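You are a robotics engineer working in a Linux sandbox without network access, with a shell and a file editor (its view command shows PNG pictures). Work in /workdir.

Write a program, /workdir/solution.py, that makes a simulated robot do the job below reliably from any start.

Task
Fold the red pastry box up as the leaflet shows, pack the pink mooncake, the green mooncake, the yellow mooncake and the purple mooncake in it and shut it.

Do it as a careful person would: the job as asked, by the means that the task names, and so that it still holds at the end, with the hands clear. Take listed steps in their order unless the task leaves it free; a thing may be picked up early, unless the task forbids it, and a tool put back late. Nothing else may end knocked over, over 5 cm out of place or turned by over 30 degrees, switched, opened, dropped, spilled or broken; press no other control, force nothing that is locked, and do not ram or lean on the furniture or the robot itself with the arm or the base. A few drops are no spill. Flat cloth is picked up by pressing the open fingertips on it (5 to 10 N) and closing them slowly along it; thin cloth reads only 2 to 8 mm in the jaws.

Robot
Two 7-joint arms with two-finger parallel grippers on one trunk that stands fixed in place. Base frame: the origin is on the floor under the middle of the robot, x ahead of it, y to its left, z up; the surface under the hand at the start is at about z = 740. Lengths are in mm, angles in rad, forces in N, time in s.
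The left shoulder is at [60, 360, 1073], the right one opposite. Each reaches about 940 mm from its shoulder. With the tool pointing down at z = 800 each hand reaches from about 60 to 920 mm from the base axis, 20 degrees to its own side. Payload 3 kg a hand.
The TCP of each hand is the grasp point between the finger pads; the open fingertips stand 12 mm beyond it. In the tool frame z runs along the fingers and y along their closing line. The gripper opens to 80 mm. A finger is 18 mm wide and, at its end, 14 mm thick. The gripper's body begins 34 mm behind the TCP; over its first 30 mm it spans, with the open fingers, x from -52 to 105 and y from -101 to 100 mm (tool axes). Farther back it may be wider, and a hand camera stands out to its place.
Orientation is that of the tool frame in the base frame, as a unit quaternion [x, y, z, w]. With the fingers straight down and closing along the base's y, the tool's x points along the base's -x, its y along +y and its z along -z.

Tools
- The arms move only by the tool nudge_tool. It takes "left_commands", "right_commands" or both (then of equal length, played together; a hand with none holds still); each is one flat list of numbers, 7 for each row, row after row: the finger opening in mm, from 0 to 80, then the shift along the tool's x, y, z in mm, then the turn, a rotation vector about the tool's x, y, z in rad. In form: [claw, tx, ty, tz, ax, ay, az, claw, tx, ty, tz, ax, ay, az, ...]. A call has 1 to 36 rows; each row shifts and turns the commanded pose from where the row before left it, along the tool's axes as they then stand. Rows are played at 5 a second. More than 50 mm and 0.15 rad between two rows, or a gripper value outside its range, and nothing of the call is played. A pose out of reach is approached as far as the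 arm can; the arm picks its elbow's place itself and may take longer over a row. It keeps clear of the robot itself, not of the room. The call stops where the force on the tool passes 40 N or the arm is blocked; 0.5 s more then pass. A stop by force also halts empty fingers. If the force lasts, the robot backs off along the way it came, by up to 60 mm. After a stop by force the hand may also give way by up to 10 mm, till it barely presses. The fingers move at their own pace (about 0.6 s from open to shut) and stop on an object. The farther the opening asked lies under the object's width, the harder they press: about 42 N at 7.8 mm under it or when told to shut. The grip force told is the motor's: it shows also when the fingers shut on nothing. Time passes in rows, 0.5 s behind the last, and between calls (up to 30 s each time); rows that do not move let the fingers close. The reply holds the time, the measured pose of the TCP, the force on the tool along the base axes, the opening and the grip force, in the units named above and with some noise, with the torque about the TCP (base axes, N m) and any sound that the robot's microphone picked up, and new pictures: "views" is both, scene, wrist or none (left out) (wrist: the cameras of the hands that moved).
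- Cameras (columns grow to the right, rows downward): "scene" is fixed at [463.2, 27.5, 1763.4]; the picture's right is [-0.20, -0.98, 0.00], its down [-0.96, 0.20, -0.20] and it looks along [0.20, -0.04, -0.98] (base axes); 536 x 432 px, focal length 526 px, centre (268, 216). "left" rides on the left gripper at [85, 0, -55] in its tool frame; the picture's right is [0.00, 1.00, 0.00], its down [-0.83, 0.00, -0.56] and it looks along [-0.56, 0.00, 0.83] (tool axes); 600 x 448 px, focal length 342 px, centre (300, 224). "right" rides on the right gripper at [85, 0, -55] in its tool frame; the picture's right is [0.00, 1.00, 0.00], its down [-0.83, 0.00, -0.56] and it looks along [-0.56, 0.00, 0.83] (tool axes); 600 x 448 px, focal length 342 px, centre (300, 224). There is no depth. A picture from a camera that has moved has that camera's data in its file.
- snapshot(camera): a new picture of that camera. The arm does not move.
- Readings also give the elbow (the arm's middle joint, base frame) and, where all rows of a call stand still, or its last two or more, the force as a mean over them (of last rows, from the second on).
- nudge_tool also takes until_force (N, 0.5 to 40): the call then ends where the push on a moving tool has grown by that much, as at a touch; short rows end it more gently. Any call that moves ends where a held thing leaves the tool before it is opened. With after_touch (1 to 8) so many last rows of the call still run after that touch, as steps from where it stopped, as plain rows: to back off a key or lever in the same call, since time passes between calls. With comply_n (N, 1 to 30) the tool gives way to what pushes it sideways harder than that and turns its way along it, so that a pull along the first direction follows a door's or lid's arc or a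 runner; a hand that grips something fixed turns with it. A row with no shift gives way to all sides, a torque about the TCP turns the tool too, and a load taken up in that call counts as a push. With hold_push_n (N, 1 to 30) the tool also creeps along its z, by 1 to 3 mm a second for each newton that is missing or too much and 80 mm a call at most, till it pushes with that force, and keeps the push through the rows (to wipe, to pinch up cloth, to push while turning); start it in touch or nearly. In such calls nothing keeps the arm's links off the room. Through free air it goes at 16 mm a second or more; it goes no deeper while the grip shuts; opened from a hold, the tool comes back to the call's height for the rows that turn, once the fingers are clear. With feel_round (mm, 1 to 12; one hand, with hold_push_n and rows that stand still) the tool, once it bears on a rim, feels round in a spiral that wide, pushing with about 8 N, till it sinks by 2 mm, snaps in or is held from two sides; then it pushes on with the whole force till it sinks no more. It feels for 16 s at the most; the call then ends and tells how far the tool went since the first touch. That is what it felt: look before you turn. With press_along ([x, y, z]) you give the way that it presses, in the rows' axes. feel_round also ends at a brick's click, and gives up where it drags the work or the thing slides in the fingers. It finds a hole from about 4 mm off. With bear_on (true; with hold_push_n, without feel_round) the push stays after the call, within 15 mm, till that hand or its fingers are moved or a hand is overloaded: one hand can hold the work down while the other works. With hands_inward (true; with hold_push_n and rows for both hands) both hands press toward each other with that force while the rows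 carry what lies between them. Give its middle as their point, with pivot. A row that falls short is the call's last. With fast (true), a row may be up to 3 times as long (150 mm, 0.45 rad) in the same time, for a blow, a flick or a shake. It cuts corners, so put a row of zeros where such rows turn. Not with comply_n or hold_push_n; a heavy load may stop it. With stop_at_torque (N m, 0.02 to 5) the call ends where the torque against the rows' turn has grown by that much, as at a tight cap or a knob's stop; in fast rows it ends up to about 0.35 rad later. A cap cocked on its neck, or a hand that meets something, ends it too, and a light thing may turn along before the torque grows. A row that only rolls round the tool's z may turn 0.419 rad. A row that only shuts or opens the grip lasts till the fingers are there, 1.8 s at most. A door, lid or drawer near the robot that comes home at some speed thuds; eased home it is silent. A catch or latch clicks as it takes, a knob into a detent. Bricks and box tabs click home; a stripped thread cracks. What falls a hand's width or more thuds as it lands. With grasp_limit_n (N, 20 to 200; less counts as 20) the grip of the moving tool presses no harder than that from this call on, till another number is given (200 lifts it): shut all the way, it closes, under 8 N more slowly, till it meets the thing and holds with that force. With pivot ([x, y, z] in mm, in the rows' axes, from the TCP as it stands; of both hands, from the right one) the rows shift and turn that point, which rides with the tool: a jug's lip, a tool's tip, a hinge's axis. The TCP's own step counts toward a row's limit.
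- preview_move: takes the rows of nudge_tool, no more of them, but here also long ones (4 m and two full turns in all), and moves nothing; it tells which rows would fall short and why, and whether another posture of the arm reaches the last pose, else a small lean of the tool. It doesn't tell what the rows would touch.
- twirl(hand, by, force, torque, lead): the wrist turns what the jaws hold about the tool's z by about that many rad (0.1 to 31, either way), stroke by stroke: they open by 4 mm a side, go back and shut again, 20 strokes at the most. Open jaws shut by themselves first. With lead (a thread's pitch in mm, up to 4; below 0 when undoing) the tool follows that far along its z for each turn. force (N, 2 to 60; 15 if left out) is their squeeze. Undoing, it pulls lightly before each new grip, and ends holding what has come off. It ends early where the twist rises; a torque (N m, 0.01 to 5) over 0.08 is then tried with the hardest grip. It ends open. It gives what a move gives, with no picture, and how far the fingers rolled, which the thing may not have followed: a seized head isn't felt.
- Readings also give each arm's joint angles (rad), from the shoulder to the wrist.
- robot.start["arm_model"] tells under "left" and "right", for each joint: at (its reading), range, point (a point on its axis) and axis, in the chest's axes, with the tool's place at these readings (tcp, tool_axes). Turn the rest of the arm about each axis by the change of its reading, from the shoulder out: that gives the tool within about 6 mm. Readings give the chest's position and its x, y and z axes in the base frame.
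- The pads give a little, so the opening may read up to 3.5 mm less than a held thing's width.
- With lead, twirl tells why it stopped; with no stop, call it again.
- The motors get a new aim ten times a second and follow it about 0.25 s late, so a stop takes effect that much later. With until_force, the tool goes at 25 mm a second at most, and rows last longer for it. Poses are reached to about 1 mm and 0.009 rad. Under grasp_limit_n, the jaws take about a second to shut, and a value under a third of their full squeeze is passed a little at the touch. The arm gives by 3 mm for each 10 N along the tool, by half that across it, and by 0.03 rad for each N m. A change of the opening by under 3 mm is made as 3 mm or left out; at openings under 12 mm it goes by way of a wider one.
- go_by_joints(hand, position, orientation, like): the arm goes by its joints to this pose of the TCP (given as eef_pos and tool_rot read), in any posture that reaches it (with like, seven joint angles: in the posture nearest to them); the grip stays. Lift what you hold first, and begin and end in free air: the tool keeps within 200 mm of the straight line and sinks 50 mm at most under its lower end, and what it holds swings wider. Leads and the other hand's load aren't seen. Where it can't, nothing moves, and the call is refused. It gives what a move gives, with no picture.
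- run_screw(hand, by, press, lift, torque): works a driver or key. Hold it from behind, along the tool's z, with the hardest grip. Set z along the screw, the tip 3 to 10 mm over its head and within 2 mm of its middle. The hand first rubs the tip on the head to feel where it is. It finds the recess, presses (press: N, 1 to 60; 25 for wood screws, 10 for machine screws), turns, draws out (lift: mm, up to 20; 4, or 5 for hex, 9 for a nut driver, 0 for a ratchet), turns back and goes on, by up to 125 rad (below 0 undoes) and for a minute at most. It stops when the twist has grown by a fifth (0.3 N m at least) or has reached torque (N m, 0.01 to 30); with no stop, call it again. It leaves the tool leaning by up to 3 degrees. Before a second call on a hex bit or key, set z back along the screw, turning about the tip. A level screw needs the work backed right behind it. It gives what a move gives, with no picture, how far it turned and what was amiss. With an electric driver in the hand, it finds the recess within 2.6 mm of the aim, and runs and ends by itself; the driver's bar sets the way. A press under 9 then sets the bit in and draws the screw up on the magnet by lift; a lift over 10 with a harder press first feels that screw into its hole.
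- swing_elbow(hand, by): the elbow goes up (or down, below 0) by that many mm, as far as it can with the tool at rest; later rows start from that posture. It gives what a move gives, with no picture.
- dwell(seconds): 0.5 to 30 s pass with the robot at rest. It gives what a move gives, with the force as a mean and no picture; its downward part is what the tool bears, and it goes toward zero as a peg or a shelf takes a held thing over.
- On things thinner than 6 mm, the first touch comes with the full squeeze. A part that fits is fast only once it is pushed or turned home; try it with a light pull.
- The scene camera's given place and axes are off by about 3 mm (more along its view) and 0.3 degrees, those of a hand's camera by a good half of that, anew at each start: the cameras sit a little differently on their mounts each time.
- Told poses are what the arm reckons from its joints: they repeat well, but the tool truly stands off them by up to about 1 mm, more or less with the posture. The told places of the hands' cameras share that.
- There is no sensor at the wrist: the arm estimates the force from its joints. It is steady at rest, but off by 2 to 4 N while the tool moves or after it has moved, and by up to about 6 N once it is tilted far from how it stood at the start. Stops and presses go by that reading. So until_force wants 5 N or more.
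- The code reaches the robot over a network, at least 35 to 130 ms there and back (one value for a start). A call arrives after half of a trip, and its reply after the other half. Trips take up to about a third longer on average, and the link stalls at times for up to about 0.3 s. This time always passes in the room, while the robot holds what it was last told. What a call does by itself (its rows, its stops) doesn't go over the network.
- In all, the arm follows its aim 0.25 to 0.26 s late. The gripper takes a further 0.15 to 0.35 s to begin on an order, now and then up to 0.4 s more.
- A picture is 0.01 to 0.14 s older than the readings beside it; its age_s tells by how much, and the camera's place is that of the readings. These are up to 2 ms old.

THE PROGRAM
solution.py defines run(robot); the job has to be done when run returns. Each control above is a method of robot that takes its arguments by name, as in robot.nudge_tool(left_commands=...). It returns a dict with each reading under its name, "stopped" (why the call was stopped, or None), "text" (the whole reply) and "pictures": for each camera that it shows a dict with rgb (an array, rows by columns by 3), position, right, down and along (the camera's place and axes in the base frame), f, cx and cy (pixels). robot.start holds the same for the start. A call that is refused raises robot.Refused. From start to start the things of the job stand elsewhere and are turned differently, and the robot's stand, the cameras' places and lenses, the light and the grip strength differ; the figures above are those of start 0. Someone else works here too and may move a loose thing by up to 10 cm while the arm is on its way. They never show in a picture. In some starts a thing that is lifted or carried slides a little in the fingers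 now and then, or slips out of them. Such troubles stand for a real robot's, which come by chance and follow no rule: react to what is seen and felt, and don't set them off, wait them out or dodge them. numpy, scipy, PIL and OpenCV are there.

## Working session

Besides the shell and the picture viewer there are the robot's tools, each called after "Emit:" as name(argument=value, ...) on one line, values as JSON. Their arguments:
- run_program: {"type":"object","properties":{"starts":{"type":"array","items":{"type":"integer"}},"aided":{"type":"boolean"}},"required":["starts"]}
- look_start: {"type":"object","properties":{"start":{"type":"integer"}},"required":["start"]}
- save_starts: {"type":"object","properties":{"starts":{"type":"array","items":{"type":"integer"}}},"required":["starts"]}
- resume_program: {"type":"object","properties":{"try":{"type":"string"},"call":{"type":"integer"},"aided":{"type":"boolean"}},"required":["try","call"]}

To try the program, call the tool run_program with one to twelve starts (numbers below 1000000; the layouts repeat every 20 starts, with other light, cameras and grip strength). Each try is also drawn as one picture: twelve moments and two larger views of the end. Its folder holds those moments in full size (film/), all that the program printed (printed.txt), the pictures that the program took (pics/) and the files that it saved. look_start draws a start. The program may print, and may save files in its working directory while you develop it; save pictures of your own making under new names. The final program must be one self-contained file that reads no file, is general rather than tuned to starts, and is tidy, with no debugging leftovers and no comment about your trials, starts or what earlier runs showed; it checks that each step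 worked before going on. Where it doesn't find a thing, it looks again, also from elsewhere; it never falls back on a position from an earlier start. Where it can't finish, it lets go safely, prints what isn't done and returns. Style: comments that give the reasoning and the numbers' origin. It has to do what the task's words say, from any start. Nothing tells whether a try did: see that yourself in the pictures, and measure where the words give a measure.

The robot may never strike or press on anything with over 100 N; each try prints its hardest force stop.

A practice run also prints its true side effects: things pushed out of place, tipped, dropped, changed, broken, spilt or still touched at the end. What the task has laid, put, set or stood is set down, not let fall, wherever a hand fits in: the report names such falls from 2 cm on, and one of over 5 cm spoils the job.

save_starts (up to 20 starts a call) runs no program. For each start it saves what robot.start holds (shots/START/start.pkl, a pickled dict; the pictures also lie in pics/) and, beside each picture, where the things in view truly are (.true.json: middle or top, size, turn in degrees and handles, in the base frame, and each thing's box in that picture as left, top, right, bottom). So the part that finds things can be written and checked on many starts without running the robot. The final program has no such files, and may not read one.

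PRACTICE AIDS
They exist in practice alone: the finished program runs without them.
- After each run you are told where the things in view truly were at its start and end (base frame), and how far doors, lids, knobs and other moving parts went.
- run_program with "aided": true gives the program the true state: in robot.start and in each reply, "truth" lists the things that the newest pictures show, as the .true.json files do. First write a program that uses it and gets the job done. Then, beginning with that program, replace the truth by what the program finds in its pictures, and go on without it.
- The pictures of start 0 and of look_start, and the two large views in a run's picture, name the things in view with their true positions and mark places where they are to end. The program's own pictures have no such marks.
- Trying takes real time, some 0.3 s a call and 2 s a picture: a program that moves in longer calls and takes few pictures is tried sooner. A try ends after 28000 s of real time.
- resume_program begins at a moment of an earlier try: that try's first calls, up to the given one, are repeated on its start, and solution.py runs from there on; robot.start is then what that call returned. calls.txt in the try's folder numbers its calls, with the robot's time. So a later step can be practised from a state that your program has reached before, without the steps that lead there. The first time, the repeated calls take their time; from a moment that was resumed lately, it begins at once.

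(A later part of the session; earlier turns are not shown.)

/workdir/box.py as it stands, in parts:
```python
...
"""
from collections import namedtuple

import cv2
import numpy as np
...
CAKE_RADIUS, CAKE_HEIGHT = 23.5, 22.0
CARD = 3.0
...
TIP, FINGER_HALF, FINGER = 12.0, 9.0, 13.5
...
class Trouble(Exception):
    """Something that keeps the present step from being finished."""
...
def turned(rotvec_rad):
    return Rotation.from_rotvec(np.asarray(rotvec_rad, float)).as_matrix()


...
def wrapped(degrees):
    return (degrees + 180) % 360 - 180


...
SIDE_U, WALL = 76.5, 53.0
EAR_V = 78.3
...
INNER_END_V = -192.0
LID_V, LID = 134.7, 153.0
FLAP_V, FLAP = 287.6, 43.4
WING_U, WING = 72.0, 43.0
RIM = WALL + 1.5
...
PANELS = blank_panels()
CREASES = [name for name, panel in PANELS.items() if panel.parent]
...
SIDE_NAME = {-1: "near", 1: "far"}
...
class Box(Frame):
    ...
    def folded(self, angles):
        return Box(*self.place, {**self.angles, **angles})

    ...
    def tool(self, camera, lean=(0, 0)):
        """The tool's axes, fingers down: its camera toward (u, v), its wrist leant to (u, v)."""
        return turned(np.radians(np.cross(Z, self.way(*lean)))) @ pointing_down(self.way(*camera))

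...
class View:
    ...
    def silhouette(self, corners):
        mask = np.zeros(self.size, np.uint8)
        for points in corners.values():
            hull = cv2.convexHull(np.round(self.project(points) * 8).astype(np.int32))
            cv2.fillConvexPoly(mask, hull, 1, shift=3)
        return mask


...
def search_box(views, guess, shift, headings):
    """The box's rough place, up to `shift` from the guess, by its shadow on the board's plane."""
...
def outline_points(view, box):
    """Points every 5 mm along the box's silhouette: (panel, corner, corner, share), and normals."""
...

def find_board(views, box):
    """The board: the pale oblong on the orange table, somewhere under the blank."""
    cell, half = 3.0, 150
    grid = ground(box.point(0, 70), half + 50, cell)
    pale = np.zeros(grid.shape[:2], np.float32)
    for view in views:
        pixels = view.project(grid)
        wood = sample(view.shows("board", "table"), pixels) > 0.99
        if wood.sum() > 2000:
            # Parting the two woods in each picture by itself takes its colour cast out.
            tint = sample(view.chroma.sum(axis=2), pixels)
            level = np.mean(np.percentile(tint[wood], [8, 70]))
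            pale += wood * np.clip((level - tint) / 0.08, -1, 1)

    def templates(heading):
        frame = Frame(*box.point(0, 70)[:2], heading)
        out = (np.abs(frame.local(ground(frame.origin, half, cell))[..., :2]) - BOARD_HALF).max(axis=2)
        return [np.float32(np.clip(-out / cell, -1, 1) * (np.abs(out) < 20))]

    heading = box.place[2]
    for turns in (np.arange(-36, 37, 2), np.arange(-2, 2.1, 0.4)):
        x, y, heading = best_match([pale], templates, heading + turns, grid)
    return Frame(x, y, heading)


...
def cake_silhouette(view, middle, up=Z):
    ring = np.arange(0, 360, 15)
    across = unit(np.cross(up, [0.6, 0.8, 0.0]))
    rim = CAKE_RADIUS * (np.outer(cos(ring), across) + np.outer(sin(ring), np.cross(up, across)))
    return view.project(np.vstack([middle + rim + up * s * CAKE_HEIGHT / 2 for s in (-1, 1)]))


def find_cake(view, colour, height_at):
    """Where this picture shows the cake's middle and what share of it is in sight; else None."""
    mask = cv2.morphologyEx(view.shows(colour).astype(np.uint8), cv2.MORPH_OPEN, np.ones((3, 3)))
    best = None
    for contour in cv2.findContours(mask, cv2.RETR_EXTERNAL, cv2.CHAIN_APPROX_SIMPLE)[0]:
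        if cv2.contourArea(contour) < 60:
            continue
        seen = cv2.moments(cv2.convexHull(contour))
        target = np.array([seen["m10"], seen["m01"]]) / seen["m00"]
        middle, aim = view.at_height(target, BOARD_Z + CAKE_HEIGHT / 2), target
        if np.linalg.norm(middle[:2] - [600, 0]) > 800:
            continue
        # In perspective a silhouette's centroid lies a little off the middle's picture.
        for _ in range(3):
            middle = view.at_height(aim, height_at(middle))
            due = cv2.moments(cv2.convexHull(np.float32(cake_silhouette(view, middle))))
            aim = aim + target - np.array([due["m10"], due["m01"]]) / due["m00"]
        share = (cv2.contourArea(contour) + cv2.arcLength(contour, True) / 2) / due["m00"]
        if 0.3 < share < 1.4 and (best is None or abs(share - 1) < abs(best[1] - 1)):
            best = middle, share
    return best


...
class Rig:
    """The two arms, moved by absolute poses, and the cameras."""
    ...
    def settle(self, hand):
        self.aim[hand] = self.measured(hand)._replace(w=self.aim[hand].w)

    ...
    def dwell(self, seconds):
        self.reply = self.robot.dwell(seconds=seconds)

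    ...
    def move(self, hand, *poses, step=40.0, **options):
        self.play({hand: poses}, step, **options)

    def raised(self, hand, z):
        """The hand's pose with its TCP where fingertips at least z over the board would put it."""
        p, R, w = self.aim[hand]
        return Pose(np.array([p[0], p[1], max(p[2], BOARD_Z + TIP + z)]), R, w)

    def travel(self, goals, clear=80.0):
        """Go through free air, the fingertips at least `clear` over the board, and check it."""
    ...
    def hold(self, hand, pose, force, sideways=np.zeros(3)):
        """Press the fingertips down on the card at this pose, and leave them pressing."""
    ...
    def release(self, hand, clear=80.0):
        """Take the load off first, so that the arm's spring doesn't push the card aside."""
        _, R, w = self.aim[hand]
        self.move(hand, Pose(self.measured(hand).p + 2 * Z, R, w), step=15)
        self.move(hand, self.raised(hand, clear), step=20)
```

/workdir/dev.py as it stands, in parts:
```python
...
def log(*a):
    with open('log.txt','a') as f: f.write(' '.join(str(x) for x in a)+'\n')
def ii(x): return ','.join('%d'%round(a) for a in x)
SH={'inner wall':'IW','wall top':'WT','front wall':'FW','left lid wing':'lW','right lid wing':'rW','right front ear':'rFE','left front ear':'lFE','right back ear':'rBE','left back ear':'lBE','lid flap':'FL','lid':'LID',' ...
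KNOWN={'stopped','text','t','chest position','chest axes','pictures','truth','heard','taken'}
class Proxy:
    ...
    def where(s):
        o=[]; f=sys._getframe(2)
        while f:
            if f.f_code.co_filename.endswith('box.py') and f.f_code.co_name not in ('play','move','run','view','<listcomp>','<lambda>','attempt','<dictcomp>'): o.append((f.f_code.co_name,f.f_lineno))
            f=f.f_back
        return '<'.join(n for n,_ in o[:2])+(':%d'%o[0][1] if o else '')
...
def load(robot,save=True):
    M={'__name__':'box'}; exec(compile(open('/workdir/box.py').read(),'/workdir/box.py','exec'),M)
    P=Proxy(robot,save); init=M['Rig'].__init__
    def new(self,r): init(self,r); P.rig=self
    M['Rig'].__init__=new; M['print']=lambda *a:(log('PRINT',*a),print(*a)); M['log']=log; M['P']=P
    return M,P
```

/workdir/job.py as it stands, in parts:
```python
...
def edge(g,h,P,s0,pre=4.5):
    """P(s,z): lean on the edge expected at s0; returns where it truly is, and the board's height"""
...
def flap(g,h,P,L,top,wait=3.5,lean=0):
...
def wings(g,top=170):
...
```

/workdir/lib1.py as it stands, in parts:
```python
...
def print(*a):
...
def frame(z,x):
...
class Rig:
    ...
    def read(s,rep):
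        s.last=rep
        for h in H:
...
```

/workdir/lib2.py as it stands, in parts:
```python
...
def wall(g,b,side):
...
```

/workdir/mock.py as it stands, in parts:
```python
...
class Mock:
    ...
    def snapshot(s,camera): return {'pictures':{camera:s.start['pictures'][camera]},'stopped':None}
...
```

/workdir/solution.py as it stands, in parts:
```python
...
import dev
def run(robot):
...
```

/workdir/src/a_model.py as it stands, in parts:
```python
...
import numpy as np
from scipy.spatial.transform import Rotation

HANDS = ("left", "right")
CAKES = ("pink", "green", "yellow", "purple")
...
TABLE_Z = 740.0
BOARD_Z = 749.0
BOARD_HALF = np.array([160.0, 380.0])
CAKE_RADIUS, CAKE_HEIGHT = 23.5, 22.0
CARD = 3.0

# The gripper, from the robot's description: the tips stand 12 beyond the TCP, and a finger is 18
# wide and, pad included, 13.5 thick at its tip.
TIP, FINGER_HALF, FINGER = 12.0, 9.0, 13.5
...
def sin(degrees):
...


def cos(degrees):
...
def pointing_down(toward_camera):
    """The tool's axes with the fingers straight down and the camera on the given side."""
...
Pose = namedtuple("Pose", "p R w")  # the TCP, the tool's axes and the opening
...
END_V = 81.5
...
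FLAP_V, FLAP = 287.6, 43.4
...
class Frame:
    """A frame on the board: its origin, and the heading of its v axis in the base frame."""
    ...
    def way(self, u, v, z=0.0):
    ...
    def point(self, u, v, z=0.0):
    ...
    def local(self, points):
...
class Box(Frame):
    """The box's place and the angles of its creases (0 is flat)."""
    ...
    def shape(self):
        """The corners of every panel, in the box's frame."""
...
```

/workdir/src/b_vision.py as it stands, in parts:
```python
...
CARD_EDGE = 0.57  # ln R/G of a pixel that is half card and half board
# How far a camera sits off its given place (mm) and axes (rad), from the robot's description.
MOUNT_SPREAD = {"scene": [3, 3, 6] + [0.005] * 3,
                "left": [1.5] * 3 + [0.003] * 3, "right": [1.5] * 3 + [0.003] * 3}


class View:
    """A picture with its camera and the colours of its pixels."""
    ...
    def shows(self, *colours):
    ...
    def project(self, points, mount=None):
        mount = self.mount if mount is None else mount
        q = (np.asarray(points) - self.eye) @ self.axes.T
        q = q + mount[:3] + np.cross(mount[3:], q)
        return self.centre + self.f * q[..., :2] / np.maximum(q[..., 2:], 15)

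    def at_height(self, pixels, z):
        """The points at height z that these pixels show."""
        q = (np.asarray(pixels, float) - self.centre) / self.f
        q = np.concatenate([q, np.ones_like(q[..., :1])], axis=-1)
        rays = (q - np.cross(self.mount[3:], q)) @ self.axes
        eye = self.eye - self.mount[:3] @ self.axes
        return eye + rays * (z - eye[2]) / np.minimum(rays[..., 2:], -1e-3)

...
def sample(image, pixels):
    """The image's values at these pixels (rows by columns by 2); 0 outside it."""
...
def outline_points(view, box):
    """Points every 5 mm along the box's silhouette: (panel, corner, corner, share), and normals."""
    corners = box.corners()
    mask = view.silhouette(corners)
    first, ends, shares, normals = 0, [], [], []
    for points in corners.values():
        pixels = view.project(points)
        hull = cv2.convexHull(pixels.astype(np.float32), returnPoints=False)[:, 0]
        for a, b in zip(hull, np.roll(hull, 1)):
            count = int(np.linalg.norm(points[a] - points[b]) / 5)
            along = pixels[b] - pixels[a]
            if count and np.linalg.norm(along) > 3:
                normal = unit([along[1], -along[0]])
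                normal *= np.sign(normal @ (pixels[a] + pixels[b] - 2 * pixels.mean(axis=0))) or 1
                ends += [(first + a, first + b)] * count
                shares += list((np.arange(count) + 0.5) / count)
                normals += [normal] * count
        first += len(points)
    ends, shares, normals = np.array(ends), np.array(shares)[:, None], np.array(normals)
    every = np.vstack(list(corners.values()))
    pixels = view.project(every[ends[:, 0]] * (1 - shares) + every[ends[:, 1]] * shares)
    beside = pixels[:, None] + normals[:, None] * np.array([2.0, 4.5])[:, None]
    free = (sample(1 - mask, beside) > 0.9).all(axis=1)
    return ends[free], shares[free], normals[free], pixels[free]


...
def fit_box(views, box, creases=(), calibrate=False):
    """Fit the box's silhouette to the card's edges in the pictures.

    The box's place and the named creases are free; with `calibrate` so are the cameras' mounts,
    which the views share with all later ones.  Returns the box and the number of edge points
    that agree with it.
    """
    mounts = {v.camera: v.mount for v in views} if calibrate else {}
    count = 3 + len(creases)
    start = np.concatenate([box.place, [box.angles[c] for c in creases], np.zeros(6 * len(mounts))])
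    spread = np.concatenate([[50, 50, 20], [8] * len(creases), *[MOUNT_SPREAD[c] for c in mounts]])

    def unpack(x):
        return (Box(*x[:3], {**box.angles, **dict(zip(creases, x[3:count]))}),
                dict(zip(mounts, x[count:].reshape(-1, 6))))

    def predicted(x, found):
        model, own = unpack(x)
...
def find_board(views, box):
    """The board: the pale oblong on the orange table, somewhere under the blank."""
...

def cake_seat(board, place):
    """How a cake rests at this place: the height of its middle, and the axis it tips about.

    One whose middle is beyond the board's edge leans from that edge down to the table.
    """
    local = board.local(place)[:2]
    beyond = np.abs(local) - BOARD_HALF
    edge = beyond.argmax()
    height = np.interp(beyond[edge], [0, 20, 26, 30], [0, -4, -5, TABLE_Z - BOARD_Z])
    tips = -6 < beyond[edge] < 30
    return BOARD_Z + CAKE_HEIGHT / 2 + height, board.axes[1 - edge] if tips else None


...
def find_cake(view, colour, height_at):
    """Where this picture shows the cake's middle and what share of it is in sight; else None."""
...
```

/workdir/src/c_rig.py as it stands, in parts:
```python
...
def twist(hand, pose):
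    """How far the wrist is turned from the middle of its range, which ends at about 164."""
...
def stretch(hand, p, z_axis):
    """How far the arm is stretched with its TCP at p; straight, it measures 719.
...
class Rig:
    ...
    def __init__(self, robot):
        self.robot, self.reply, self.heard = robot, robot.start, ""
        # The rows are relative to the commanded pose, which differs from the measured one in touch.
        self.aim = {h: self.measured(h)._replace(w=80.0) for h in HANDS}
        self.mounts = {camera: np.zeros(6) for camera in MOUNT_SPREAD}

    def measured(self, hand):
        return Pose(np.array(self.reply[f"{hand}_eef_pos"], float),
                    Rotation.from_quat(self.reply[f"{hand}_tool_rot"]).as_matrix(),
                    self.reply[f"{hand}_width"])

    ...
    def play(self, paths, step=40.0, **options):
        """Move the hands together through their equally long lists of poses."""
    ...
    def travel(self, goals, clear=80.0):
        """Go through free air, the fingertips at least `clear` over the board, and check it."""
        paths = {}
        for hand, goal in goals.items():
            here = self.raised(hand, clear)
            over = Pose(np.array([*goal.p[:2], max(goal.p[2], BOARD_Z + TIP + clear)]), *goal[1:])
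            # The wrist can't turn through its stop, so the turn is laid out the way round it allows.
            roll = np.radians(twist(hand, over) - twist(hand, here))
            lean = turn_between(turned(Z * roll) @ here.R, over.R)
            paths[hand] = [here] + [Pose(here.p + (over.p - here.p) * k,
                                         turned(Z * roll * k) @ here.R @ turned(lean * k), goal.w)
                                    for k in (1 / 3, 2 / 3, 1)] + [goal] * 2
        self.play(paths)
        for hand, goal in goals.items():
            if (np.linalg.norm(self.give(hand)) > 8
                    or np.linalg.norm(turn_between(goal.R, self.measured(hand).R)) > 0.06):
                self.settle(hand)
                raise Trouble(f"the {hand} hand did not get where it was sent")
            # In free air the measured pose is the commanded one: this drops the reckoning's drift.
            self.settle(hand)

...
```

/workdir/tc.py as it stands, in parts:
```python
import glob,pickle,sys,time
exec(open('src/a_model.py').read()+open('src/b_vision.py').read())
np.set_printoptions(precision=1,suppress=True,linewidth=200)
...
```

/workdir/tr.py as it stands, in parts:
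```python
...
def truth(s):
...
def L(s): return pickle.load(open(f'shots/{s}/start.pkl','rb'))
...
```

```bash
cd /workdir; tail -n +4 runs/050*/solution.py | cut -c1-200; python3 - <<'E'
s=open('src/b_vision.py').read()
s=s.replace('''# How far a camera sits off its given place (mm) and axes (rad), from the robot's description.
MOUNT_SPREAD = {"scene": [3, 3, 6] + [0.005] * 3,
                "left": [1.5] * 3 + [0.003] * 3, "right": [1.5] * 3 + [0.003] * 3}
''','''# A camera's "mount" says how it is off: its place (mm) and its axes (rad) as it sees them, and
# the x and y by which its arm's reckoning is off.  The spreads are from the robot's description.
MOUNT_SPREAD = {"scene": [3, 3, 6] + [0.005] * 3 + [0.01] * 2,
                **dict.fromkeys(HANDS, [1.7] * 3 + [0.003] * 3 + [0.7] * 2)}
''')
s=s.replace('''        q = (np.asarray(points) - self.eye) @ self.axes.T
        q = q + mount[:3] + np.cross(mount[3:], q)''','''        q = (np.asarray(points) - self.eye - [*mount[6:], 0]) @ self.axes.T
        q = q + mount[:3] + np.cross(mount[3:6], q)''')
s=s.replace('''np.cross(self.mount[3:], q)) @ self.axes
        eye = self.eye - self.mount[:3] @ self.axes''','''np.cross(self.mount[3:6], q)) @ self.axes
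        eye = self.eye + [*self.mount[6:], 0] - self.mount[:3] @ self.axes''')
s=s.replace("np.zeros(6 * len(mounts))","np.zeros(8 * len(mounts))").replace("reshape(-1, 6)","reshape(-1, 8)")
s=s.replace('''"""Points every 5 mm along the box's silhouette: (panel, corner, corner, share), and normals."""''','''"""Points every 5 mm along the box's silhouette, each a share of the way between two corners."""''')
s=s.replace('''def cake_seat(''','''def find_leaflet(views, board):
    """The middle of the leaflet's foot: the sheet hides the table that shows all round it."""
    heights, along = np.arange(15, 170, 30), np.arange(-180, 181, 40)
    sheet, table = [], []
    for inset, points in ((-7, sheet), (7, table)):
        points += [(h * LEAFLET_SLOPE, s * (LEAFLET_HALF + inset), h) for h in heights for s in (-1, 1)]
        points += [(-inset * LEAFLET_SLOPE, v, 7) if inset < 0 else (-inset, v, 0) for v in along]
    probes = np.array(sheet + table) + [0, 0, TABLE_Z - BOARD_Z]
    u, v = np.meshgrid(BOARD_HALF[0] + np.arange(10, 160, 4), np.arange(-300, 301, 5))
    feet = board.origin + u.reshape(-1, 1) * board.u + v.reshape(-1, 1) * board.v
    best = (-np.inf,)
    for heading in board.place[2] + np.arange(-20, 21, 2):
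        points, score = feet[:, None] + probes @ Frame(0, 0, heading).axes, 0
        for view in views:
            pixels = view.project(points)
            orange = sample(cv2.blur(np.float32(view.shows("table")), (5, 5)), pixels)
            other = sample(cv2.blur(np.float32(~view.shows("table")), (5, 5)), pixels)
            score = score + (orange[:, len(sheet):] * other[:, :len(sheet)]).sum(axis=1)
        if score.max() > best[0]:
            best = (score.max(), *feet[score.argmax(), :2], heading)
    return Frame(*best[1:]) if best[0] > len(sheet) / 2 else None


def cake_seat(''')
open('src/b_vision.py','w').write(s)
s=open('src/a_model.py').read()
s=s.replace('''CARD = 3.0
''','''CARD = 3.0
LEAFLET_HALF, LEAFLET_HEIGHT, LEAFLET_SLOPE = 210.0, 265.0, 0.51  # an A3 sheet that leans back by 27
''')
open('src/a_model.py','w').write(s)
s=open('src/c_rig.py').read()
s=s.replace('''        # The rows are relative to the commanded pose, which differs from the measured one in touch.
        self.aim = {h: self.measured(h)._replace(w=80.0) for h in HANDS}
        self.mounts = {camera: np.zeros(6) for camera in MOUNT_SPREAD}
''','''        self.mounts = {camera: np.zeros(8) for camera in MOUNT_SPREAD}
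        # The rows are relative to the commanded pose, which differs from the measured one in touch.
        self.aim = {h: self.measured(h)._replace(w=80.0) for h in HANDS}
''')
s=s.replace('''np.array(self.reply[f"{hand}_eef_pos"], float),''','''np.add(self.reply[f"{hand}_eef_pos"], [*self.mounts[hand][6:], 0]),''')
s=s.replace("        self.play(paths)\n        for hand, goal","        self.play(paths, step=30)\n        for hand, goal")
open('src/c_rig.py','w').write(s)
E
cat > src/d_plan.py <<'E'
# ------------------------------------------------------------------------------------ planning

LONGEST_STRETCH = 690.0  # 29 short of the straight arm, so that it can still press and follow
DRAG_V = 205.0           # where the rear hand takes the box along: the middle of the lid


def hand_points(pose, spacing=10.0):
    """Points all over the hand at this pose."""
    side = pose.w / 2 + FINGER
    # Each part's bounds in the tool's x and y, and over the fingertips; the fingers widen upward.
    parts = [(-9, 9, side - FINGER, side + 4, 0, 16), (-9, 9, side - FINGER, side + 13, 16, 46),
             (-31, 31, 0, 101, 46, 110), (-52, 0, 0, 45, 57, 200), (0, 113, 0, 30, 59, 95)]
    points = []
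    for part in parts:
        x, y, h = np.meshgrid(*[np.linspace(a, b, int((b - a) / spacing) + 2)
                                for a, b in zip(part[::2], part[1::2])])
        points += [np.column_stack([x.ravel(), s * y.ravel(), TIP - h.ravel()]) for s in (-1, 1)]
    return pose.p + np.vstack(points) @ pose.R.T


def card_points(box, lowest=-np.inf):
    """Points along the edges of all panels and across them, in the box's frame."""
    share = np.linspace(0, 1, 24)[:, None, None, None]
    points = np.vstack([(c[:, None] * share + c * (1 - share)).reshape(-1, 3)
                        for c in box.shape().values()])
    return np.unique(np.round(points[points[:, 2] > lowest] / 2) * 2, axis=0)


def leaflet_gap(leaflet, points):
    """How far the points stay in front of the leaflet, beside it or over it."""
    u, v, z = np.moveaxis(leaflet.local(points), -1, 0)
    height = z + BOARD_Z - TABLE_Z
    return np.maximum.reduce([(height * LEAFLET_SLOPE - u) / np.hypot(1, LEAFLET_SLOPE),
                              np.abs(v) - LEAFLET_HALF, height - LEAFLET_HEIGHT])


def plan_place(box, board, leaflet, cakes, poses, on_board):
    """Where to slide the box so that the hands can take these poses; None if it may stay.

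    The hands must reach them and keep off the cakes and the leaflet, the points `on_board` must
    lie 12 inside the board's edge, which would catch a fingertip, and the card must pass all cakes
    on its way.  The answer is a shift (u + iv) of the lid's middle and a turn (rad) about it.
    """
    square = np.angle(complex(board.u @ box.u, board.u @ box.v))
    turns = [0, square / 2, *(square + np.radians(np.arange(-12, 13, 4)))]
    du, dv, turn = [a.ravel() for a in np.meshgrid(np.arange(-120, 81, 4), np.arange(-150, 151, 10), turns)]
    shift, pivot = du + 1j * dv, 1j * DRAG_V

    def placed(points):
        points = np.asarray(points, float)
        flat = pivot + shift[:, None] + np.exp(1j * turn[:, None]) * (points @ [1, 1j, 0] - pivot)
        return box.origin + np.dstack([flat.real, flat.imag, points[:, 2] + 0 * flat.real]) @ box.axes

    def cake_gaps(points, share):
        """The gaps between these points, carried that share of the way, and each cake."""
        flat = (box.local(cakes) @ [1, 1j, 0] - pivot - share * shift[:, None])
        flat = flat * np.exp(-1j * share * turn[:, None]) + pivot
        return cKDTree(points[:, :2]).query(np.dstack([flat.real, flat.imag]))[0] - CAKE_RADIUS

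    def inside(points):
        return (BOARD_HALF - np.abs(board.local(placed(points))[..., :2])).min(axis=2)

    # Each column of `spare` is how much room is left over for one demand.
    spare = [inside([(u, v, 0) for u in (-70, 70) for v in (-END_V, FLAP_V)])]
    if on_board:
        spare.append(inside([(u, v, 0) for u, v in on_board]) - 12)
    card = low = card_points(box)
    for hand, pose in poses:
        tcp, wrist = np.moveaxis(placed(box.local([pose.p, pose.p - pose.R[:, 2]])), 1, 0)
        spare.append(LONGEST_STRETCH - stretch(hand, tcp, tcp - wrist)[:, None])
        corners = box.local(hand_points(pose, np.inf))
        spare.append(leaflet_gap(leaflet, placed(corners)).min(axis=1, keepdims=True) - 8)
        points = box.local(hand_points(pose))
        # A cake that leans on the board's edge stands 30 high.
        low = np.vstack([low, points[points[:, 2] < 31]])
    if len(cakes):
        spare.append(cake_gaps(low, 1) - 5)
        at_first = np.minimum(cake_gaps(card, 0), 6)
        passing = np.min([cake_gaps(card, k / 8) for k in range(1, 8)], axis=0) - at_first
        spare.append(np.where(passing < -1, 3 * passing, np.inf))
    spare = np.hstack(spare)
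    lack = np.maximum(-spare, 0).sum(axis=1)
    stay = np.argmin(np.abs(shift) + np.abs(turn))
    # A slide ends a few mm off, so a place with 6 to spare is worth some way; so is lying square.
    best = np.argmin(10 * lack + np.maximum(6 - spare, 0).sum(axis=1) + 0.05 * np.abs(shift)
                     + 10 * np.abs(turn - square))
    return (shift[best], turn[best]) if lack[best] < lack[stay] - 1 else None


def plan_grasp(hand, cake, axis, box, leaflet, others):
    """The pose over the cake's middle that keeps the hand farthest from all else, and its merit.

    A cake that tips about `axis` has upright sides only where that axis comes out.
    """
    card = cKDTree(box.origin + card_points(box, lowest=5) @ box.axes)
    base = 0 if axis is None else np.degrees(np.arctan2(axis[1], axis[0])) + 90
    best = (-np.inf, None)
    for turn in range(0, 360, 10):
        R = pointing_down([cos(base + turn), sin(base + turn), 0])
        pose = Pose(cake + TIP * Z, R, CAKE_OPEN)
        points = hand_points(pose)
        gaps = [card.query(points)[0].min() - 2, leaflet_gap(leaflet, points).min() - 4, 10]
        for other in others:
            gaps.append(np.maximum(np.linalg.norm((points - other)[:, :2], axis=1) - CAKE_RADIUS,
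                                   points[:, 2] - other[2] - 20).min())
        merit = (min(gaps) - max(abs(twist(hand, pose)) - 150, 0) - abs(twist(hand, pose)) / 100
                 - max(stretch(hand, pose.p, -Z) - LONGEST_STRETCH, 0)
                 - (0 if axis is None else 25 * abs(sin(turn))))
        best = max(best, (merit, pose), key=lambda pair: pair[0])
    return best


E
sed -i 's/^from scipy.spatial.transform import Rotation/from scipy.spatial import cKDTree\nfrom scipy.spatial.transform import Rotation/' src/a_model.py
cat > tl.py <<'E'
import glob,pickle,sys,time
from tr import *
from outl import pose
exec(open('src/a_model.py').read()+open('src/b_vision.py').read())
np.set_printoptions(precision=0,suppress=True,linewidth=200)
for s in range(20):
    d=L(s); T=truth(s); x,y,a=pose(T)
    V=[View(c,d['pictures'][c],np.zeros(8)) for c in ('scene','left','right')]
    f,n=fit_box(V,Box(x,y,a+90),calibrate=True); bd=find_board(V,f); t=time.time(); lf=find_leaflet(V,bd)
    o=f'{s} '+(f'{bd.local(lf.origin)[:2]} {lf.place[2]-bd.place[2]:.0f} mid{lf.point(96,0)[:2]}' if lf else 'none')+f' {time.time()-t:.1f}s'
    for c in CAKES:
        if c+' mooncake' not in T: continue
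        o+=' |'
        for v in V:
            r=find_cake(v,c,lambda p:cake_seat(bd,p)[0])
            if r: o+=' %s(%.1f,%.2f)'%(v.camera[0],np.linalg.norm(r[0]-T[c+' mooncake']['centre']),r[1])
    print(o)
E
python3 tl.py
```

```text
def run(robot):
    g=Rig(robot); g.snap(); b=tbox(g)
    fronthold(g,b)
    for sg in (1,-1): tuck(g,b,b.L,sg,wend=19.5)
    backwall(g,b); shut(g,b)
0 [230.  45.] -8 mid[975.  48.] 1.0s | s(550.4,1.16) l(4.7,0.92) r(602.4,0.32) | r(1.8,0.95) | s(3.8,0.89) l(3.5,0.88) | s(2.7,0.86) r(2.1,0.82)
1 [226. -10.] -12 mid[921.  87.] 0.9s | s(532.5,0.96) l(0.4,0.98) r(568.5,1.15) | s(4.9,1.08) r(1.5,0.97) | s(1.7,0.88) l(1.1,0.84) | r(1.3,0.88)
2 [218. -40.] -6 mid[827.  -7.] 0.9s | s(1.7,0.97) l(17.0,0.32) r(453.9,0.96) | s(2.5,0.96) | s(451.9,1.14) l(1.7,0.97) | r(2.5,0.89)
3 [254.  95.] 10 mid[933. -57.] 0.9s | s(508.1,1.16) l(2.0,0.99) r(664.4,1.07) | s(1.4,0.91) r(4.0,0.89) | s(1.4,0.80) l(2.9,0.89) r(1023.2,1.29) | s(0.9,0.82) r(3.8,0.74)
4 [206. -60.] -2 mid[908.  36.] 0.9s | s(391.9,0.98) l(3.4,0.96) r(570.4,0.68) | s(2.3,0.81) r(9.7,0.59) | s(8.0,0.54) l(3.9,0.88) | r(2.6,0.88)
5 [230.  75.] -12 mid[892. -99.] 0.9s | s(556.8,1.15) l(1.4,1.01) r(668.2,1.24) | r(3.8,0.94) | s(4.0,1.00) l(3.3,0.91) r(15.9,0.31) | s(4.6,0.82) r(4.6,0.83)
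6 [230. 140.] -8 mid[998. 132.] 1.0s | s(498.6,0.82) l(0.9,0.94) r(601.8,0.59) | s(7.6,0.69) r(1.6,0.95) | s(0.8,0.83) l(1.0,0.83) | s(3.0,0.88) r(3.3,0.86)
7 [214.  35.] -6 mid[921. -41.] 1.0s | s(550.0,1.11) l(1.2,0.95) | s(11.4,0.59) r(2.3,0.90) | s(2.0,0.85) l(2.3,0.90) r(1095.1,0.73) | s(1.8,0.85) r(1.2,0.86)
8 [226. -15.] -2 mid[924. 109.] 0.9s | s(531.0,1.08) l(2.4,0.92) | r(0.5,0.95) | s(3.2,0.79) l(2.9,0.75) | s(5.0,0.76) r(1.5,0.71)
9 [222. -70.] -10 mid[879. 162.] 1.0s | s(539.2,1.18) l(0.9,1.00) r(694.1,1.35) | r(0.9,0.92) | s(1.6,0.89) l(1.3,0.82) r(1095.4,0.72) | s(1.3,0.78) r(1.2,0.86)
10 [210.  -5.] 2 mid[819. 152.] 1.0s | s(548.9,1.17) l(1.5,0.93) r(513.2,1.06) | s(13.2,0.33) r(1.0,0.95) | s(0.6,0.90) l(0.9,0.83) | r(0.6,0.88)
11 [222.  -0.] 4 mid[905. 182.] 0.9s | s(1.4,0.93) l(837.4,1.14) r(699.8,0.71) | s(2.3,0.67) r(1.9,0.87) | s(2.0,0.86) l(2.5,0.88) | s(4.9,0.57) r(2.3,0.59)
12 [278. -80.] -6 mid[855. 159.] 0.9s | s(3.0,0.95) l(755.2,0.63) r(565.5,0.87) | s(1.2,0.94) | l(1.1,0.87) | s(2.1,0.88) r(2.6,0.86)
13 [246.  40.] 10 mid[848. -61.] 0.9s | s(2.9,0.97) l(756.9,1.28) r(802.7,1.37) | s(3.7,0.96) | l(1.1,0.86) | s(3.0,0.69) r(3.7,0.85)
14 [238.   0.] 4 mid[922.  28.] 1.1s | s(3.4,0.79) l(0.5,0.97) r(979.3,0.74) | s(0.5,0.81) l(1.0,0.87) | s(8.4,0.35) r(1.2,0.85)
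15 [206. -45.] 2 mid[946. -14.] 0.9s | s(373.2,1.10) l(2.1,0.96) r(390.2,1.35) | s(0.7,0.91) r(1.6,0.89) | s(2.4,0.90) l(1.9,0.87) | s(1.1,0.80) r(0.3,0.81)
16 [ 250. -110.] 6 mid[878. 194.] 0.8s | s(489.4,1.03) l(11.6,0.46) r(547.2,1.12) | s(2.3,0.97) | s(1.4,0.90) l(1.9,0.95) | r(0.6,0.88)
17 [226.  20.] -10 mid[ 825. -131.] 0.8s | s(2.2,1.03) l(888.2,1.04) r(1006.9,0.74) | s(5.9,0.61) | s(9.4,0.43) l(1.9,0.90) | r(1.0,0.88)
18 [202.  70.] 0 mid[840. -78.] 0.9s | s(612.5,0.88) l(0.9,0.94) r(717.4,1.39) | s(0.4,0.88) | l(0.9,0.87) | s(3.4,0.78) r(2.4,0.88)
19 [278.  30.] 16 mid[902. 167.] 0.9s | s(648.1,1.01) l(876.2,0.98) r(719.0,0.90) | s(1.0,0.99) | s(1.3,0.89) l(2.2,0.99) | r(2.5,0.91)
```

```bash
cd /workdir; python3 - <<'E'
s=open('src/b_vision.py').read()
s=s.replace('''def find_cake(view, colour, height_at):
    """Where this picture shows the cake's middle and what share of it is in sight; else None."""
    mask = cv2.morphologyEx(view.shows(colour).astype(np.uint8), cv2.MORPH_OPEN, np.ones((3, 3)))
''','''def find_cake(view, colour, board, leaflet, height_at):
    """Where this picture shows the cake's middle and what share of it is in sight; else None."""
    mask = cv2.morphologyEx(view.shows(colour).astype(np.uint8), cv2.MORPH_OPEN, np.ones((3, 3)))
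    # The leaflet's drawings have pink in them.
    sheet = np.array([leaflet.point(h * LEAFLET_SLOPE, v, h + TABLE_Z - BOARD_Z)
                      for h in np.linspace(22, LEAFLET_HEIGHT, 6)
                      for v in np.linspace(-LEAFLET_HALF, LEAFLET_HALF, 12)])
    sheet = sheet[(sheet - view.eye) @ view.axes[2] > 30]
    if len(sheet) > 2:
        mask &= 1 - view.silhouette({"leaflet": sheet})
''')
s=s.replace('''        if np.linalg.norm(middle[:2] - [600, 0]) > 800:
''','''        if (np.abs(board.local(middle)[:2]) - BOARD_HALF).max() > 220:
''')
s=s.replace('''    return Frame(*best[1:]) if best[0] > len(sheet) / 2 else None
''','''    if best[0] < len(sheet) / 2:  # not seen: keep as far from it as if it stood at the board's edge
        return Frame(*board.point(BOARD_HALF[0] + 25, 0)[:2], board.place[2])
    return Frame(*best[1:])
''')
open('src/b_vision.py','w').write(s)
s=open('src/d_plan.py').read()
s=s.replace('''DRAG_V = 205.0 ''','''CAKE_OPEN = 64.0         # 8 to spare on each side of a cake
DRAG_V = 205.0 ''')
open('src/d_plan.py','w').write(s)
E
cat > src/e_job.py <<'E'
# ------------------------------------------------------------------------------------- the job

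def finger_on_card(length, angle):
    """Where a fingertip holds a panel at this angle, 12 short of its end: (inside its crease, z).

    Up to upright the panel's end slides along the finger's slanting outer face (0.32 mm per mm);
    beyond, the tip bears on the panel's back.
    """
    slant = 12 * 0.32
    if angle <= 90:
        return (2 - length) * cos(angle) - 1.5 * sin(angle) - slant, length * sin(angle) - 10.5
    r = length - 12
    return (-r * cos(angle) - 1.5 * sin(angle) - slant * max(0, 1 - (angle - 90) / 18),
            1.5 + r * sin(angle) - 1.5 * cos(angle))


def outer_edge(box, R, w, way):
    """The tool's point at the tip of the outer face of the finger that lies toward `way`."""
    return 0, (w / 2 + FINGER) * np.sign(R[:, 1] @ box.way(*way)), TIP


class Job:
    def __init__(self, robot):
        self.rig = Rig(robot)
        self.box = self.board = self.leaflet = None
        self.cakes = {}  # colour: the middle of the cake, as last seen

    # --- looking

    def survey(self):
        """Find everything, and take the cameras' errors out by fitting several views at once."""
        rig = self.rig
        # From 330 over the board the two hand cameras together cover all that the arms reach.
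        for x, y in ((430, 230), (330, 180), (520, 300)):
            rig.travel({h: Pose(np.array([x, s * y, 1080.0]), pointing_down([-1, 0, 0]), 80)
                        for h, s in zip(HANDS, (1, -1))})
            views = [rig.view(camera) for camera in MOUNT_SPREAD]
            self.box, agreeing = fit_box(views, search_box(views, Box(580, 0, 90), 320, range(0, 360, 4)))
            if agreeing > 200:
                break
        else:
            raise Trouble("the flat box is not to be seen")
        self.board = find_board(views, self.box)
        self.leaflet = find_leaflet(views, self.board)
        # A mount's error turns with the hand while the blank stays, which tells the two apart.
        wide = list(views)
        for turn in (50, 0):
            rig.travel({h: self.lookout(h, turn) for h in HANDS})
            views += [rig.view(h) for h in HANDS]
        self.box, _ = fit_box(views, self.box, calibrate=True)
        self.note_cakes(wide)

    def lookout(self, hand, turn=0, back=0):
        """A pose 200 over the hand's end of the box, from where its camera looks along it."""
        end, v = (1, 230 + back) if hand == self.box.rear else (-1, -60 - back)
        camera = sin(turn), end * cos(turn)
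        # Seen from the board's frame the pose stays the same distance from the leaflet.
        return self.box.pose((41 * camera[0] - 20, v + 41 * camera[1], 200), self.box.tool(camera), 80)

    def refit(self, views, creases=()):
        """Bring the box's model up to date; returns how far it was off."""
        before = self.box
        box, agreeing = fit_box(views, before, creases)
        if agreeing < 0.35 * sum(len(outline_points(v, box)[0]) for v in views):
            for shift, turn in ((130, 30), (30, 6)):
                box = search_box(views, box, shift, box.place[2] + np.linspace(-turn, turn, 13))
            box, agreeing = fit_box(views, box, creases)
        if agreeing < 40:
            raise Trouble("the box is not to be seen")
        self.box = box
        return max(np.linalg.norm(box.point(0, v) - before.point(0, v)) for v in (-END_V, FLAP_V))

    def look(self, hands=HANDS, creases=(), back=0):
        self.rig.travel({h: self.lookout(h, back=back) for h in hands})
        views = [self.rig.view(h) for h in hands]
        for crease in creases:
            self.box = self.box.folded({crease: likeliest_angle(views, self.box, crease)})
        return self.refit(views, creases)

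    def overview(self, u=-110, v=200):
        """Look over the whole board from the robot's side."""
        ends = zip(HANDS, np.array([v, -v]) * np.sign(self.board.v[1]))
        self.rig.travel({h: Pose(self.board.point(u, end, 280), pointing_down(-self.board.u), 80)
                         for h, end in ends})
        views = [self.rig.view(h) for h in HANDS]
        self.refit(views)
        return self.note_cakes(views)

    def cake_height(self, place):
        """The height of the middle of a cake that lies at this place."""
        on_card = cKDTree(card_points(self.box)[:, :2]).query(self.box.local(place)[:2])[0] < 15
        return cake_seat(self.board, place)[0] + CARD * on_card

    def sighting(self, views, colour):
        """The cake's middle by the picture that shows it best; None if none shows over half."""
        found = [find_cake(v, colour, self.board, self.leaflet, self.cake_height) for v in views]
        found = [f for f in found if f and f[1] > 0.55]
        return min(found, key=lambda f: abs(f[1] - 1))[0] if found else None

    def note_cakes(self, views):
        seen = {c: place for c in CAKES if (place := self.sighting(views, c)) is not None}
        self.cakes.update(seen)
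        return seen

    # --- making room and holding

    def make_room(self, poses, on_board=()):
        """Slide the box over the board until the hands can take the poses that `poses()` lists."""
        rig = self.rig
        for _ in range(3):
            self.overview()
            box, hand = self.box, self.box.rear
            # The jaws lie along the lid, so that the hand's body stays clear of raised wings.
            grip = box.pose((0, DRAG_V, CARD), box.tool((-1, 0)), 80)
            loose = np.array([p for c, p in self.cakes.items() if not self.is_packed(c)])
            slide = plan_place(box, self.board, self.leaflet, loose, [*poses(), (hand, grip)], on_board)
            if slide is None:
                return
            shift, turn = slide
            way = box.way(shift.real, shift.imag)
            about = np.cross(box.u, box.v) * turn
            rig.travel({hand: box.pose((0, DRAG_V, 15), grip.R, 80), box.front: self.parked(box.front)})
            # The pads grip card better than the card grips the board.
            rig.hold(hand, grip, 14)
            p, R, w = rig.aim[hand]
            rig.move(hand, *[Pose(p + way * k, turned(about * k) @ R, w) for k in np.arange(1, 9) / 8], step=8)
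            rig.release(hand)
            origin = grip.p + way + turned(about) @ (box.origin - grip.p)
            self.box = Box(*origin[:2], box.place[2] + np.degrees(about[2]), box.angles)

    def parked(self, hand, y=None):
        """A pose that leaves the other hand room to work at y (if none is given, over the box)."""
        side = 1 if hand == "left" else -1
        y = self.box.origin[1] if y is None else y
        return Pose(np.array([400, side * np.clip(side * y + 330, 200, 720), 1040]),
                    pointing_down([-1, side, 0]), 80)

    def pin(self, hand, pose, force, sideways=(0, 0), back=0):
        """Hold the card down at `pose()`, and let the other hand look where it lies then."""
        other = HANDS[1 - HANDS.index(hand)]
        p, R, w = pose()
        self.rig.travel({hand: Pose(p + 15 * Z, R, w), other: self.lookout(other, back=back)}, clear=100)
        self.rig.hold(hand, pose(), force, self.box.way(*sideways))
        if self.refit([self.rig.view(other)]) > 8:
            raise Trouble("the box is not where it was")

    def feel_edge(self, hand, at, expected):
        """Lay the fingertip on the board and lean it on the card's edge.

        `at(s, z)` is the pose with the fingertip s inside the crease.  Returns how far inside of
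        `expected` the edge lies, and the z at which the tip just touches the board.
        """
        rig = self.rig
        rig.travel({hand: at(expected - 6, 6)})
        for z in (-1.5, -3.5):
            rig.move(hand, at(expected - 6, z), step=1.7)
            if rig.give(hand)[2] > 0.5:
                break
        z += rig.give(hand)[2] - 0.1
        if not -2.5 < z < 2.0:
            raise Trouble("the fingertip did not come down on the board")
        inward, s = at(1, 0).p - at(0, 0).p, expected + 3
        for _ in range(4):
            rig.move(hand, at(s, z), step=1.5)
            held_back = -rig.give(hand) @ inward
            if held_back > 3.2:  # some 10 N
                return s - held_back - expected, z
            s += 4.5 - max(held_back, 1)
        raise Trouble("the card's edge is not where it was seen")

    def prise(self, hand, at, length):
        """Lift a flat panel to 45 by leaning on its edge with about 12 N, which the pad grips."""
        off, z = self.feel_edge(hand, at, -length)
        self.rig.move(hand, *[at(off - length * cos(a) + 6 * (1 - a / 140), z + length * sin(a))
                              for a in range(3, 49, 3)])

    def crease(self, hand, at, length, top):
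        """Get under a panel that stands a little open and bend it over to `top`.

        Card springs back: held for 3 s, a crease keeps about 0.63 of its bend beyond 11.  Past 142
        the panel nears the crease's limit, and the finger goes slowly.
        """
        rig = self.rig
        rig.move(hand, at(-length - 3, 5), at(6 - length, 6), at(9 - length, 14), step=8)
        angles = [*np.linspace(45, min(top, 142), 10), *np.arange(144, top + 0.5)]
        rig.move(hand, *[at(*finger_on_card(length, a)) for a in angles], step=12)
        rig.dwell(3)
        rig.move(hand, *[at(*finger_on_card(length, a)) for a in np.linspace(top, 65, 5)],
                 at(-0.7 * length, 0.6 * length), at(-0.7 * length, 75), step=25)

    # --- folding, in the leaflet's order

    def side_panel(self, name, side, hinge, length, hold_v, top, least):
        """Stand a side wall or a lid wing up, while the rear hand holds the card at hold_v."""
        rig = self.rig

        def holding():
            # The hand leans away to leave the other one room.
            return self.box.pose((0, hold_v, CARD), self.box.tool((0, 1), (0, 25)), 80)

        def at(s, z, lean=0.0):
            R = self.box.tool((0, -1), (side * lean, 0))
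            return self.box.pose((side * (hinge[0] - s), hinge[1], z), R, 0,
                                 outer_edge(self.box, R, 0, (-side, 0)))

        def prising(s, z):
            # On the far side the wrist leans inward at first, away from the leaflet.
            return at(s, z, -6 * max(1 - z / length, 0) if side > 0 else 0)

        self.make_room(lambda: [(self.box.rear, holding()), (self.box.front, prising(-length - 6, 0)),
                                (self.box.front, at(length, 15))],
                       [(side * (hinge[0] + length), hinge[1])])
        rear, front = self.box.rear, self.box.front
        self.pin(rear, holding, 28, (-4, 0))
        for _ in range(3):
            if self.box.angles[name] < 20:
                self.prise(front, prising, length)
                rig.move(front, at(-length - 3, 0.55 * length), step=8)
            else:
                rig.travel({front: prising(-length - 3, 20)})
            self.crease(front, at, length, top)
            ears = [c for c in CREASES if PANELS[c].parent == name]
            self.look([front], [name, *ears])
            if self.box.angles[name] > least:
                return rig.release(rear)
        raise Trouble(f"the {name} does not stay up")

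    def side_wall(self, side):
        self.side_panel(f"{SIDE_NAME[side]} wall", side, (SIDE_U, 45), WALL, 165, 168, 82)

    def wing(self, side):
        # A wing that leans outward would come down on the wall's rim when the lid shuts.
        self.side_panel(f"{SIDE_NAME[side]} wing", side, (WING_U, 193), WING, 313, 170, 88)

    def ears(self, end):
        """Take each ear at this end between the fingers, from above, and swing it in."""
        rig = self.rig
        names = {s: f"{SIDE_NAME[s]} {'back' if end > 0 else 'front'} ear" for s in (1, -1)}
        hand, holder = (self.box.rear, self.box.front)[::end]

        def holding():
            return self.box.pose((0, -178 if end > 0 else 200, CARD), self.box.tool((0, -end)), 80)

        def fork(side, angle, w=4.0, z=31.5):
            """The fingers 43 from the ear's crease; of the wrist's two ways, the one with room."""
            def along(a, sense):
                way = np.array([-side * sin(a), end * cos(a)])
                return self.box.pose((*([side * SIDE_U, end * EAR_V] + 43 * way), z), self.box.tool(sense * way), w)

            middle, sense = min((abs(twist(hand, along(73, s))), s) for s in (1, -1))
            pose = along(angle, sense)
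            turn = twist(hand, along(73, sense)) + wrapped(twist(hand, pose) - twist(hand, along(73, sense)))
            # Near its stop the wrist lags, and the jaws open enough to let the ear lie askew.
            lag = turn - np.clip(turn, -158, 158)
            return Pose(pose.p, turned(Z * np.radians(-lag)) @ pose.R, w + 0.4 * abs(lag))

        self.make_room(lambda: [(holder, holding())]
                       + [(hand, fork(s, a, w)) for s in names for a, w in ((-25, 56), (146, 4))])
        self.pin(holder, holding, 20)
        for side, name in names.items():
            for _ in range(3):
                now = self.box.angles[name]
                if now > 60:
                    break
                rig.travel({hand: fork(side, now, 50)}, clear=75)
                rig.move(hand, fork(side, now))
                rig.move(hand, *[fork(side, a) for a in np.linspace(now, 146, 25)], step=15)
                rig.dwell(3)
                rig.move(hand, *[fork(side, a) for a in np.linspace(146, 88, 9)], fork(side, 88, 24))
                rig.move(hand, fork(side, 88, 24), fork(side, 88, 24, 75))
                self.look([hand])
                # Folded in, an ear shows red on red; one that was missed still sticks out.
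                self.box = self.box.folded({name: likeliest_angle([rig.view(hand)], self.box, name, 82)})
            else:
                raise Trouble(f"the {name} does not stay in")
        rig.release(holder)

    def front_wall(self):
        """Raise the front wall, turn its inner half down over the ears and press the tabs home."""
        rig = self.rig

        def holding():
            # Inside the tray there is no room, so the rear hand presses on the far wall's rim.
            angle = self.box.angles["far wall"]
            return self.box.pose((SIDE_U + WALL * cos(angle), 62, 1 + WALL * sin(angle)),
                                 self.box.tool((0, 1), (0, 40)), 0, (FINGER_HALF, 0, TIP))

        def inner(v, z, w=0):
            R = self.box.tool((-1, 0))
            return self.box.pose((0, v, z), R, w, outer_edge(self.box, R, w, (0, 1)))

        def astride(v, z, w):
            return self.box.pose((0, v, z), self.box.tool((-1, 0)), w)

        self.make_room(lambda: [(self.box.rear, holding()), (self.box.front, inner(INNER_END_V - 6, 0)),
                                (self.box.front, inner(-33, 14, 40))], [(0, INNER_END_V)])
        rear, front = self.box.rear, self.box.front
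        self.pin(rear, holding, 22, (-5, 0))
        off, z = self.feel_edge(front, inner, INNER_END_V)
        # The three panels rise as one; the radius is 4 short of their length, to keep the grip.
        rig.move(front, *[inner(off - END_V - (106 - a / 30) * cos(a), z + (106 - a / 30) * sin(a))
                          for a in range(2, 73, 2)])
        # Upright, the wall stops at the ears and its upper half tips inward.  Then one finger keeps
        # the wall up from outside while the other one takes the inner half over and down.
        rig.move(front, inner(-102, 84), *[inner(-82, 83, 40)] * 3, inner(-66, 77, 40), inner(-56, 68, 40),
                 inner(-37.5, 61, 40), step=8)
        rig.move(front, inner(-37.5, 25, 40), inner(-33, 14, 40), step=6)
        rig.move(front, *[astride(-70, 14, 26)] * 3, *[astride(-73, 14, 0)] * 6, *[astride(-77, 14, 0)] * 6)
        # Pinched and drawn down, the inner half drives its tabs into their slots.
        rig.heard = ""
        for z in (6, 3, 0, -2):
            rig.move(front, astride(-78, z, 0), step=1.5)
            if rig.heard.count("click") >= 2:
                break
        # The palm then presses the wall's top level, with some 28 N.
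        rig.move(front, *[astride(-78, 6, 30)] * 4)
        rig.move(front, astride(-78, -1, 30), step=2)
        rig.move(front, astride(-78, 90, 30))
        self.box = self.box.folded({c: 90 for c in CREASES if "front" in c or c in ("wall top", "inner wall")})
        self.look([front], ["front wall"])
        rig.release(rear, 110)
        if "click" not in rig.heard or abs(self.box.angles["front wall"] - 90) > 8:
            raise Trouble("the front wall's tabs did not take")

    def back_ear(self, side):
        """Pinch a back ear toward its wall, so that it rests inside where the back wall comes."""
        rig = self.rig

        def at(inside, gap, outer=86, z=28):
            """One finger outside the wall at u = outer, the other one `gap` from the wall."""
            return self.box.pose((side * (outer + SIDE_U - gap) / 2, EAR_V + FINGER_HALF - inside, z),
                                 self.box.tool((0, 1)), outer - SIDE_U + gap)

        self.make_room(lambda: [(self.box.rear, at(42, 17)), (self.box.rear, at(-18, 38))])
        rear, front = self.box.rear, self.box.front
        rig.travel({rear: at(-18, 38), front: self.parked(front)})
        rig.move(rear, at(28, 38), at(36, 30, 83), at(42, 22, 80), *[at(42, 17, 79)] * 2, step=6)
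        rig.dwell(3)
        rig.move(rear, at(40, 26, 82), at(28, 38), at(-6, 38), at(-6, 38, z=75), step=12)
        self.box = self.box.folded({f"{SIDE_NAME[side]} back ear": 93})

    def lid_flap(self):
        """The lid has no catch: its flap holds it by rubbing, so the flap must rest short of square."""
        rig = self.rig

        def holding():
            return self.box.pose((0, 141, CARD), self.box.tool((0, -1)), 80)

        def prising(s, z):
            R = self.box.tool((-1, 0), (0, np.interp(z, [13, 31], [-4, 5])))
            return self.box.pose((0, FLAP_V - s, z), R, 0, outer_edge(self.box, R, 0, (0, -1)))

        def bending(s, z):
            # Turned side-on and leaning back, the hand can pass over the crease beside the other one.
            R = self.box.tool((0, 1), (0, np.interp(s, [-25, 20], [0, 28])))
            return self.box.pose((0, FLAP_V - s, z), R, 0, (-FINGER_HALF, 0, TIP))

        self.make_room(lambda: [(self.box.front, holding())] + [
            (self.box.rear, pose) for pose in (prising(-FLAP - 12, 0), bending(-FLAP - 3, 5),
                                               bending(*finger_on_card(FLAP, 130)))], [(0, FLAP_V + FLAP)])
        rear, front = self.box.rear, self.box.front
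        self.pin(front, holding, 26, (0, 4), back=70)
        top = 130
        for _ in range(3):
            if self.box.angles["flap"] < 20:
                self.prise(rear, prising, FLAP)
                rig.move(rear, prising(-FLAP - 12, 31), step=15)
            rig.travel({rear: bending(-FLAP - 3, 20)}, clear=50)
            self.crease(rear, bending, FLAP, top)
            self.look([rear], ["flap"], back=70)
            if self.box.angles["flap"] > 64:
                return rig.release(front)
            top += 8
        raise Trouble("the flap does not stay up")

E
cat > src/f_pack.py <<'E'
    # --- packing

    def is_packed(self, colour):
        return (colour in self.cakes
                and np.abs(self.box.local(self.cakes[colour])[:2]).max() < SIDE_U - CAKE_RADIUS)

    def setting(self, hand, spot, z, w):
        """The pose over a spot in the tray.

        With the jaws on a diagonal the fingers find room in the corners and between the cakes.
        """
        poses = [self.box.pose((*spot, z), self.box.tool((u, v)), w) for u in (-1, 1) for v in (-1, 1)]
        return min(poses, key=lambda pose: abs(twist(hand, pose)))

    def free_spots(self):
        taken = [self.box.local(self.cakes[c])[:2] for c in CAKES if self.is_packed(c)]
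        return [s for s in SPOTS if all(np.linalg.norm(s - t) > 2 * CAKE_RADIUS - 8 for t in taken)]

    def seek(self, colour):
        for u, v in ((-110, 200), (-200, 260), (-40, 280), (-110, 140)):
            if colour in self.overview(u, v):
                return
        raise Trouble(f"the {colour} mooncake is not to be seen")

    def grasp_for(self, colour, hands=HANDS):
        """The hand that gets at the cake and the tray best, and its pose round the cake."""
        cake = self.cakes[colour]
        others = [p for c, p in self.cakes.items() if c != colour]
        options = []
        for hand in hands:
            merit, pose = plan_grasp(hand, cake, cake_seat(self.board, cake)[1], self.box, self.leaflet, others)
            farthest = max(stretch(hand, p, -Z) for p in (pose.p, self.box.point(0, 0, 30)))
            options.append((merit - max(farthest - LONGEST_STRETCH, 0) - farthest / 20, hand, pose))
        return max(options, key=lambda option: option[0])[1:]

    def pick(self, colour):
        """Close in on the cake by sight, grip it lightly and lift it; returns the hand."""
        rig = self.rig
        hand, pose = self.grasp_for(colour)
        other = HANDS[1 - HANDS.index(hand)]
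        side = 1 if other == "left" else -1
        rig.travel({other: self.parked(other, side * max(side * pose.p[1], side * self.box.origin[1]))})
        for height in (80, 35, 35, 35):
            rig.travel({hand: Pose(pose.p + height * Z, *pose[1:])}, clear=70 if height > 35 else 0)
            cake, before = self.sighting([rig.view(hand)], colour), self.cakes[colour]
            if cake is None:
                raise Trouble(f"the {colour} mooncake is not where it was")
            self.cakes[colour] = cake
            moved = np.linalg.norm(cake - before)
            if moved > 8:
                raise Trouble(f"the {colour} mooncake has moved")
            pose = Pose(cake + TIP * Z, *pose[1:])
            if height == 35 and moved < 3:
                break
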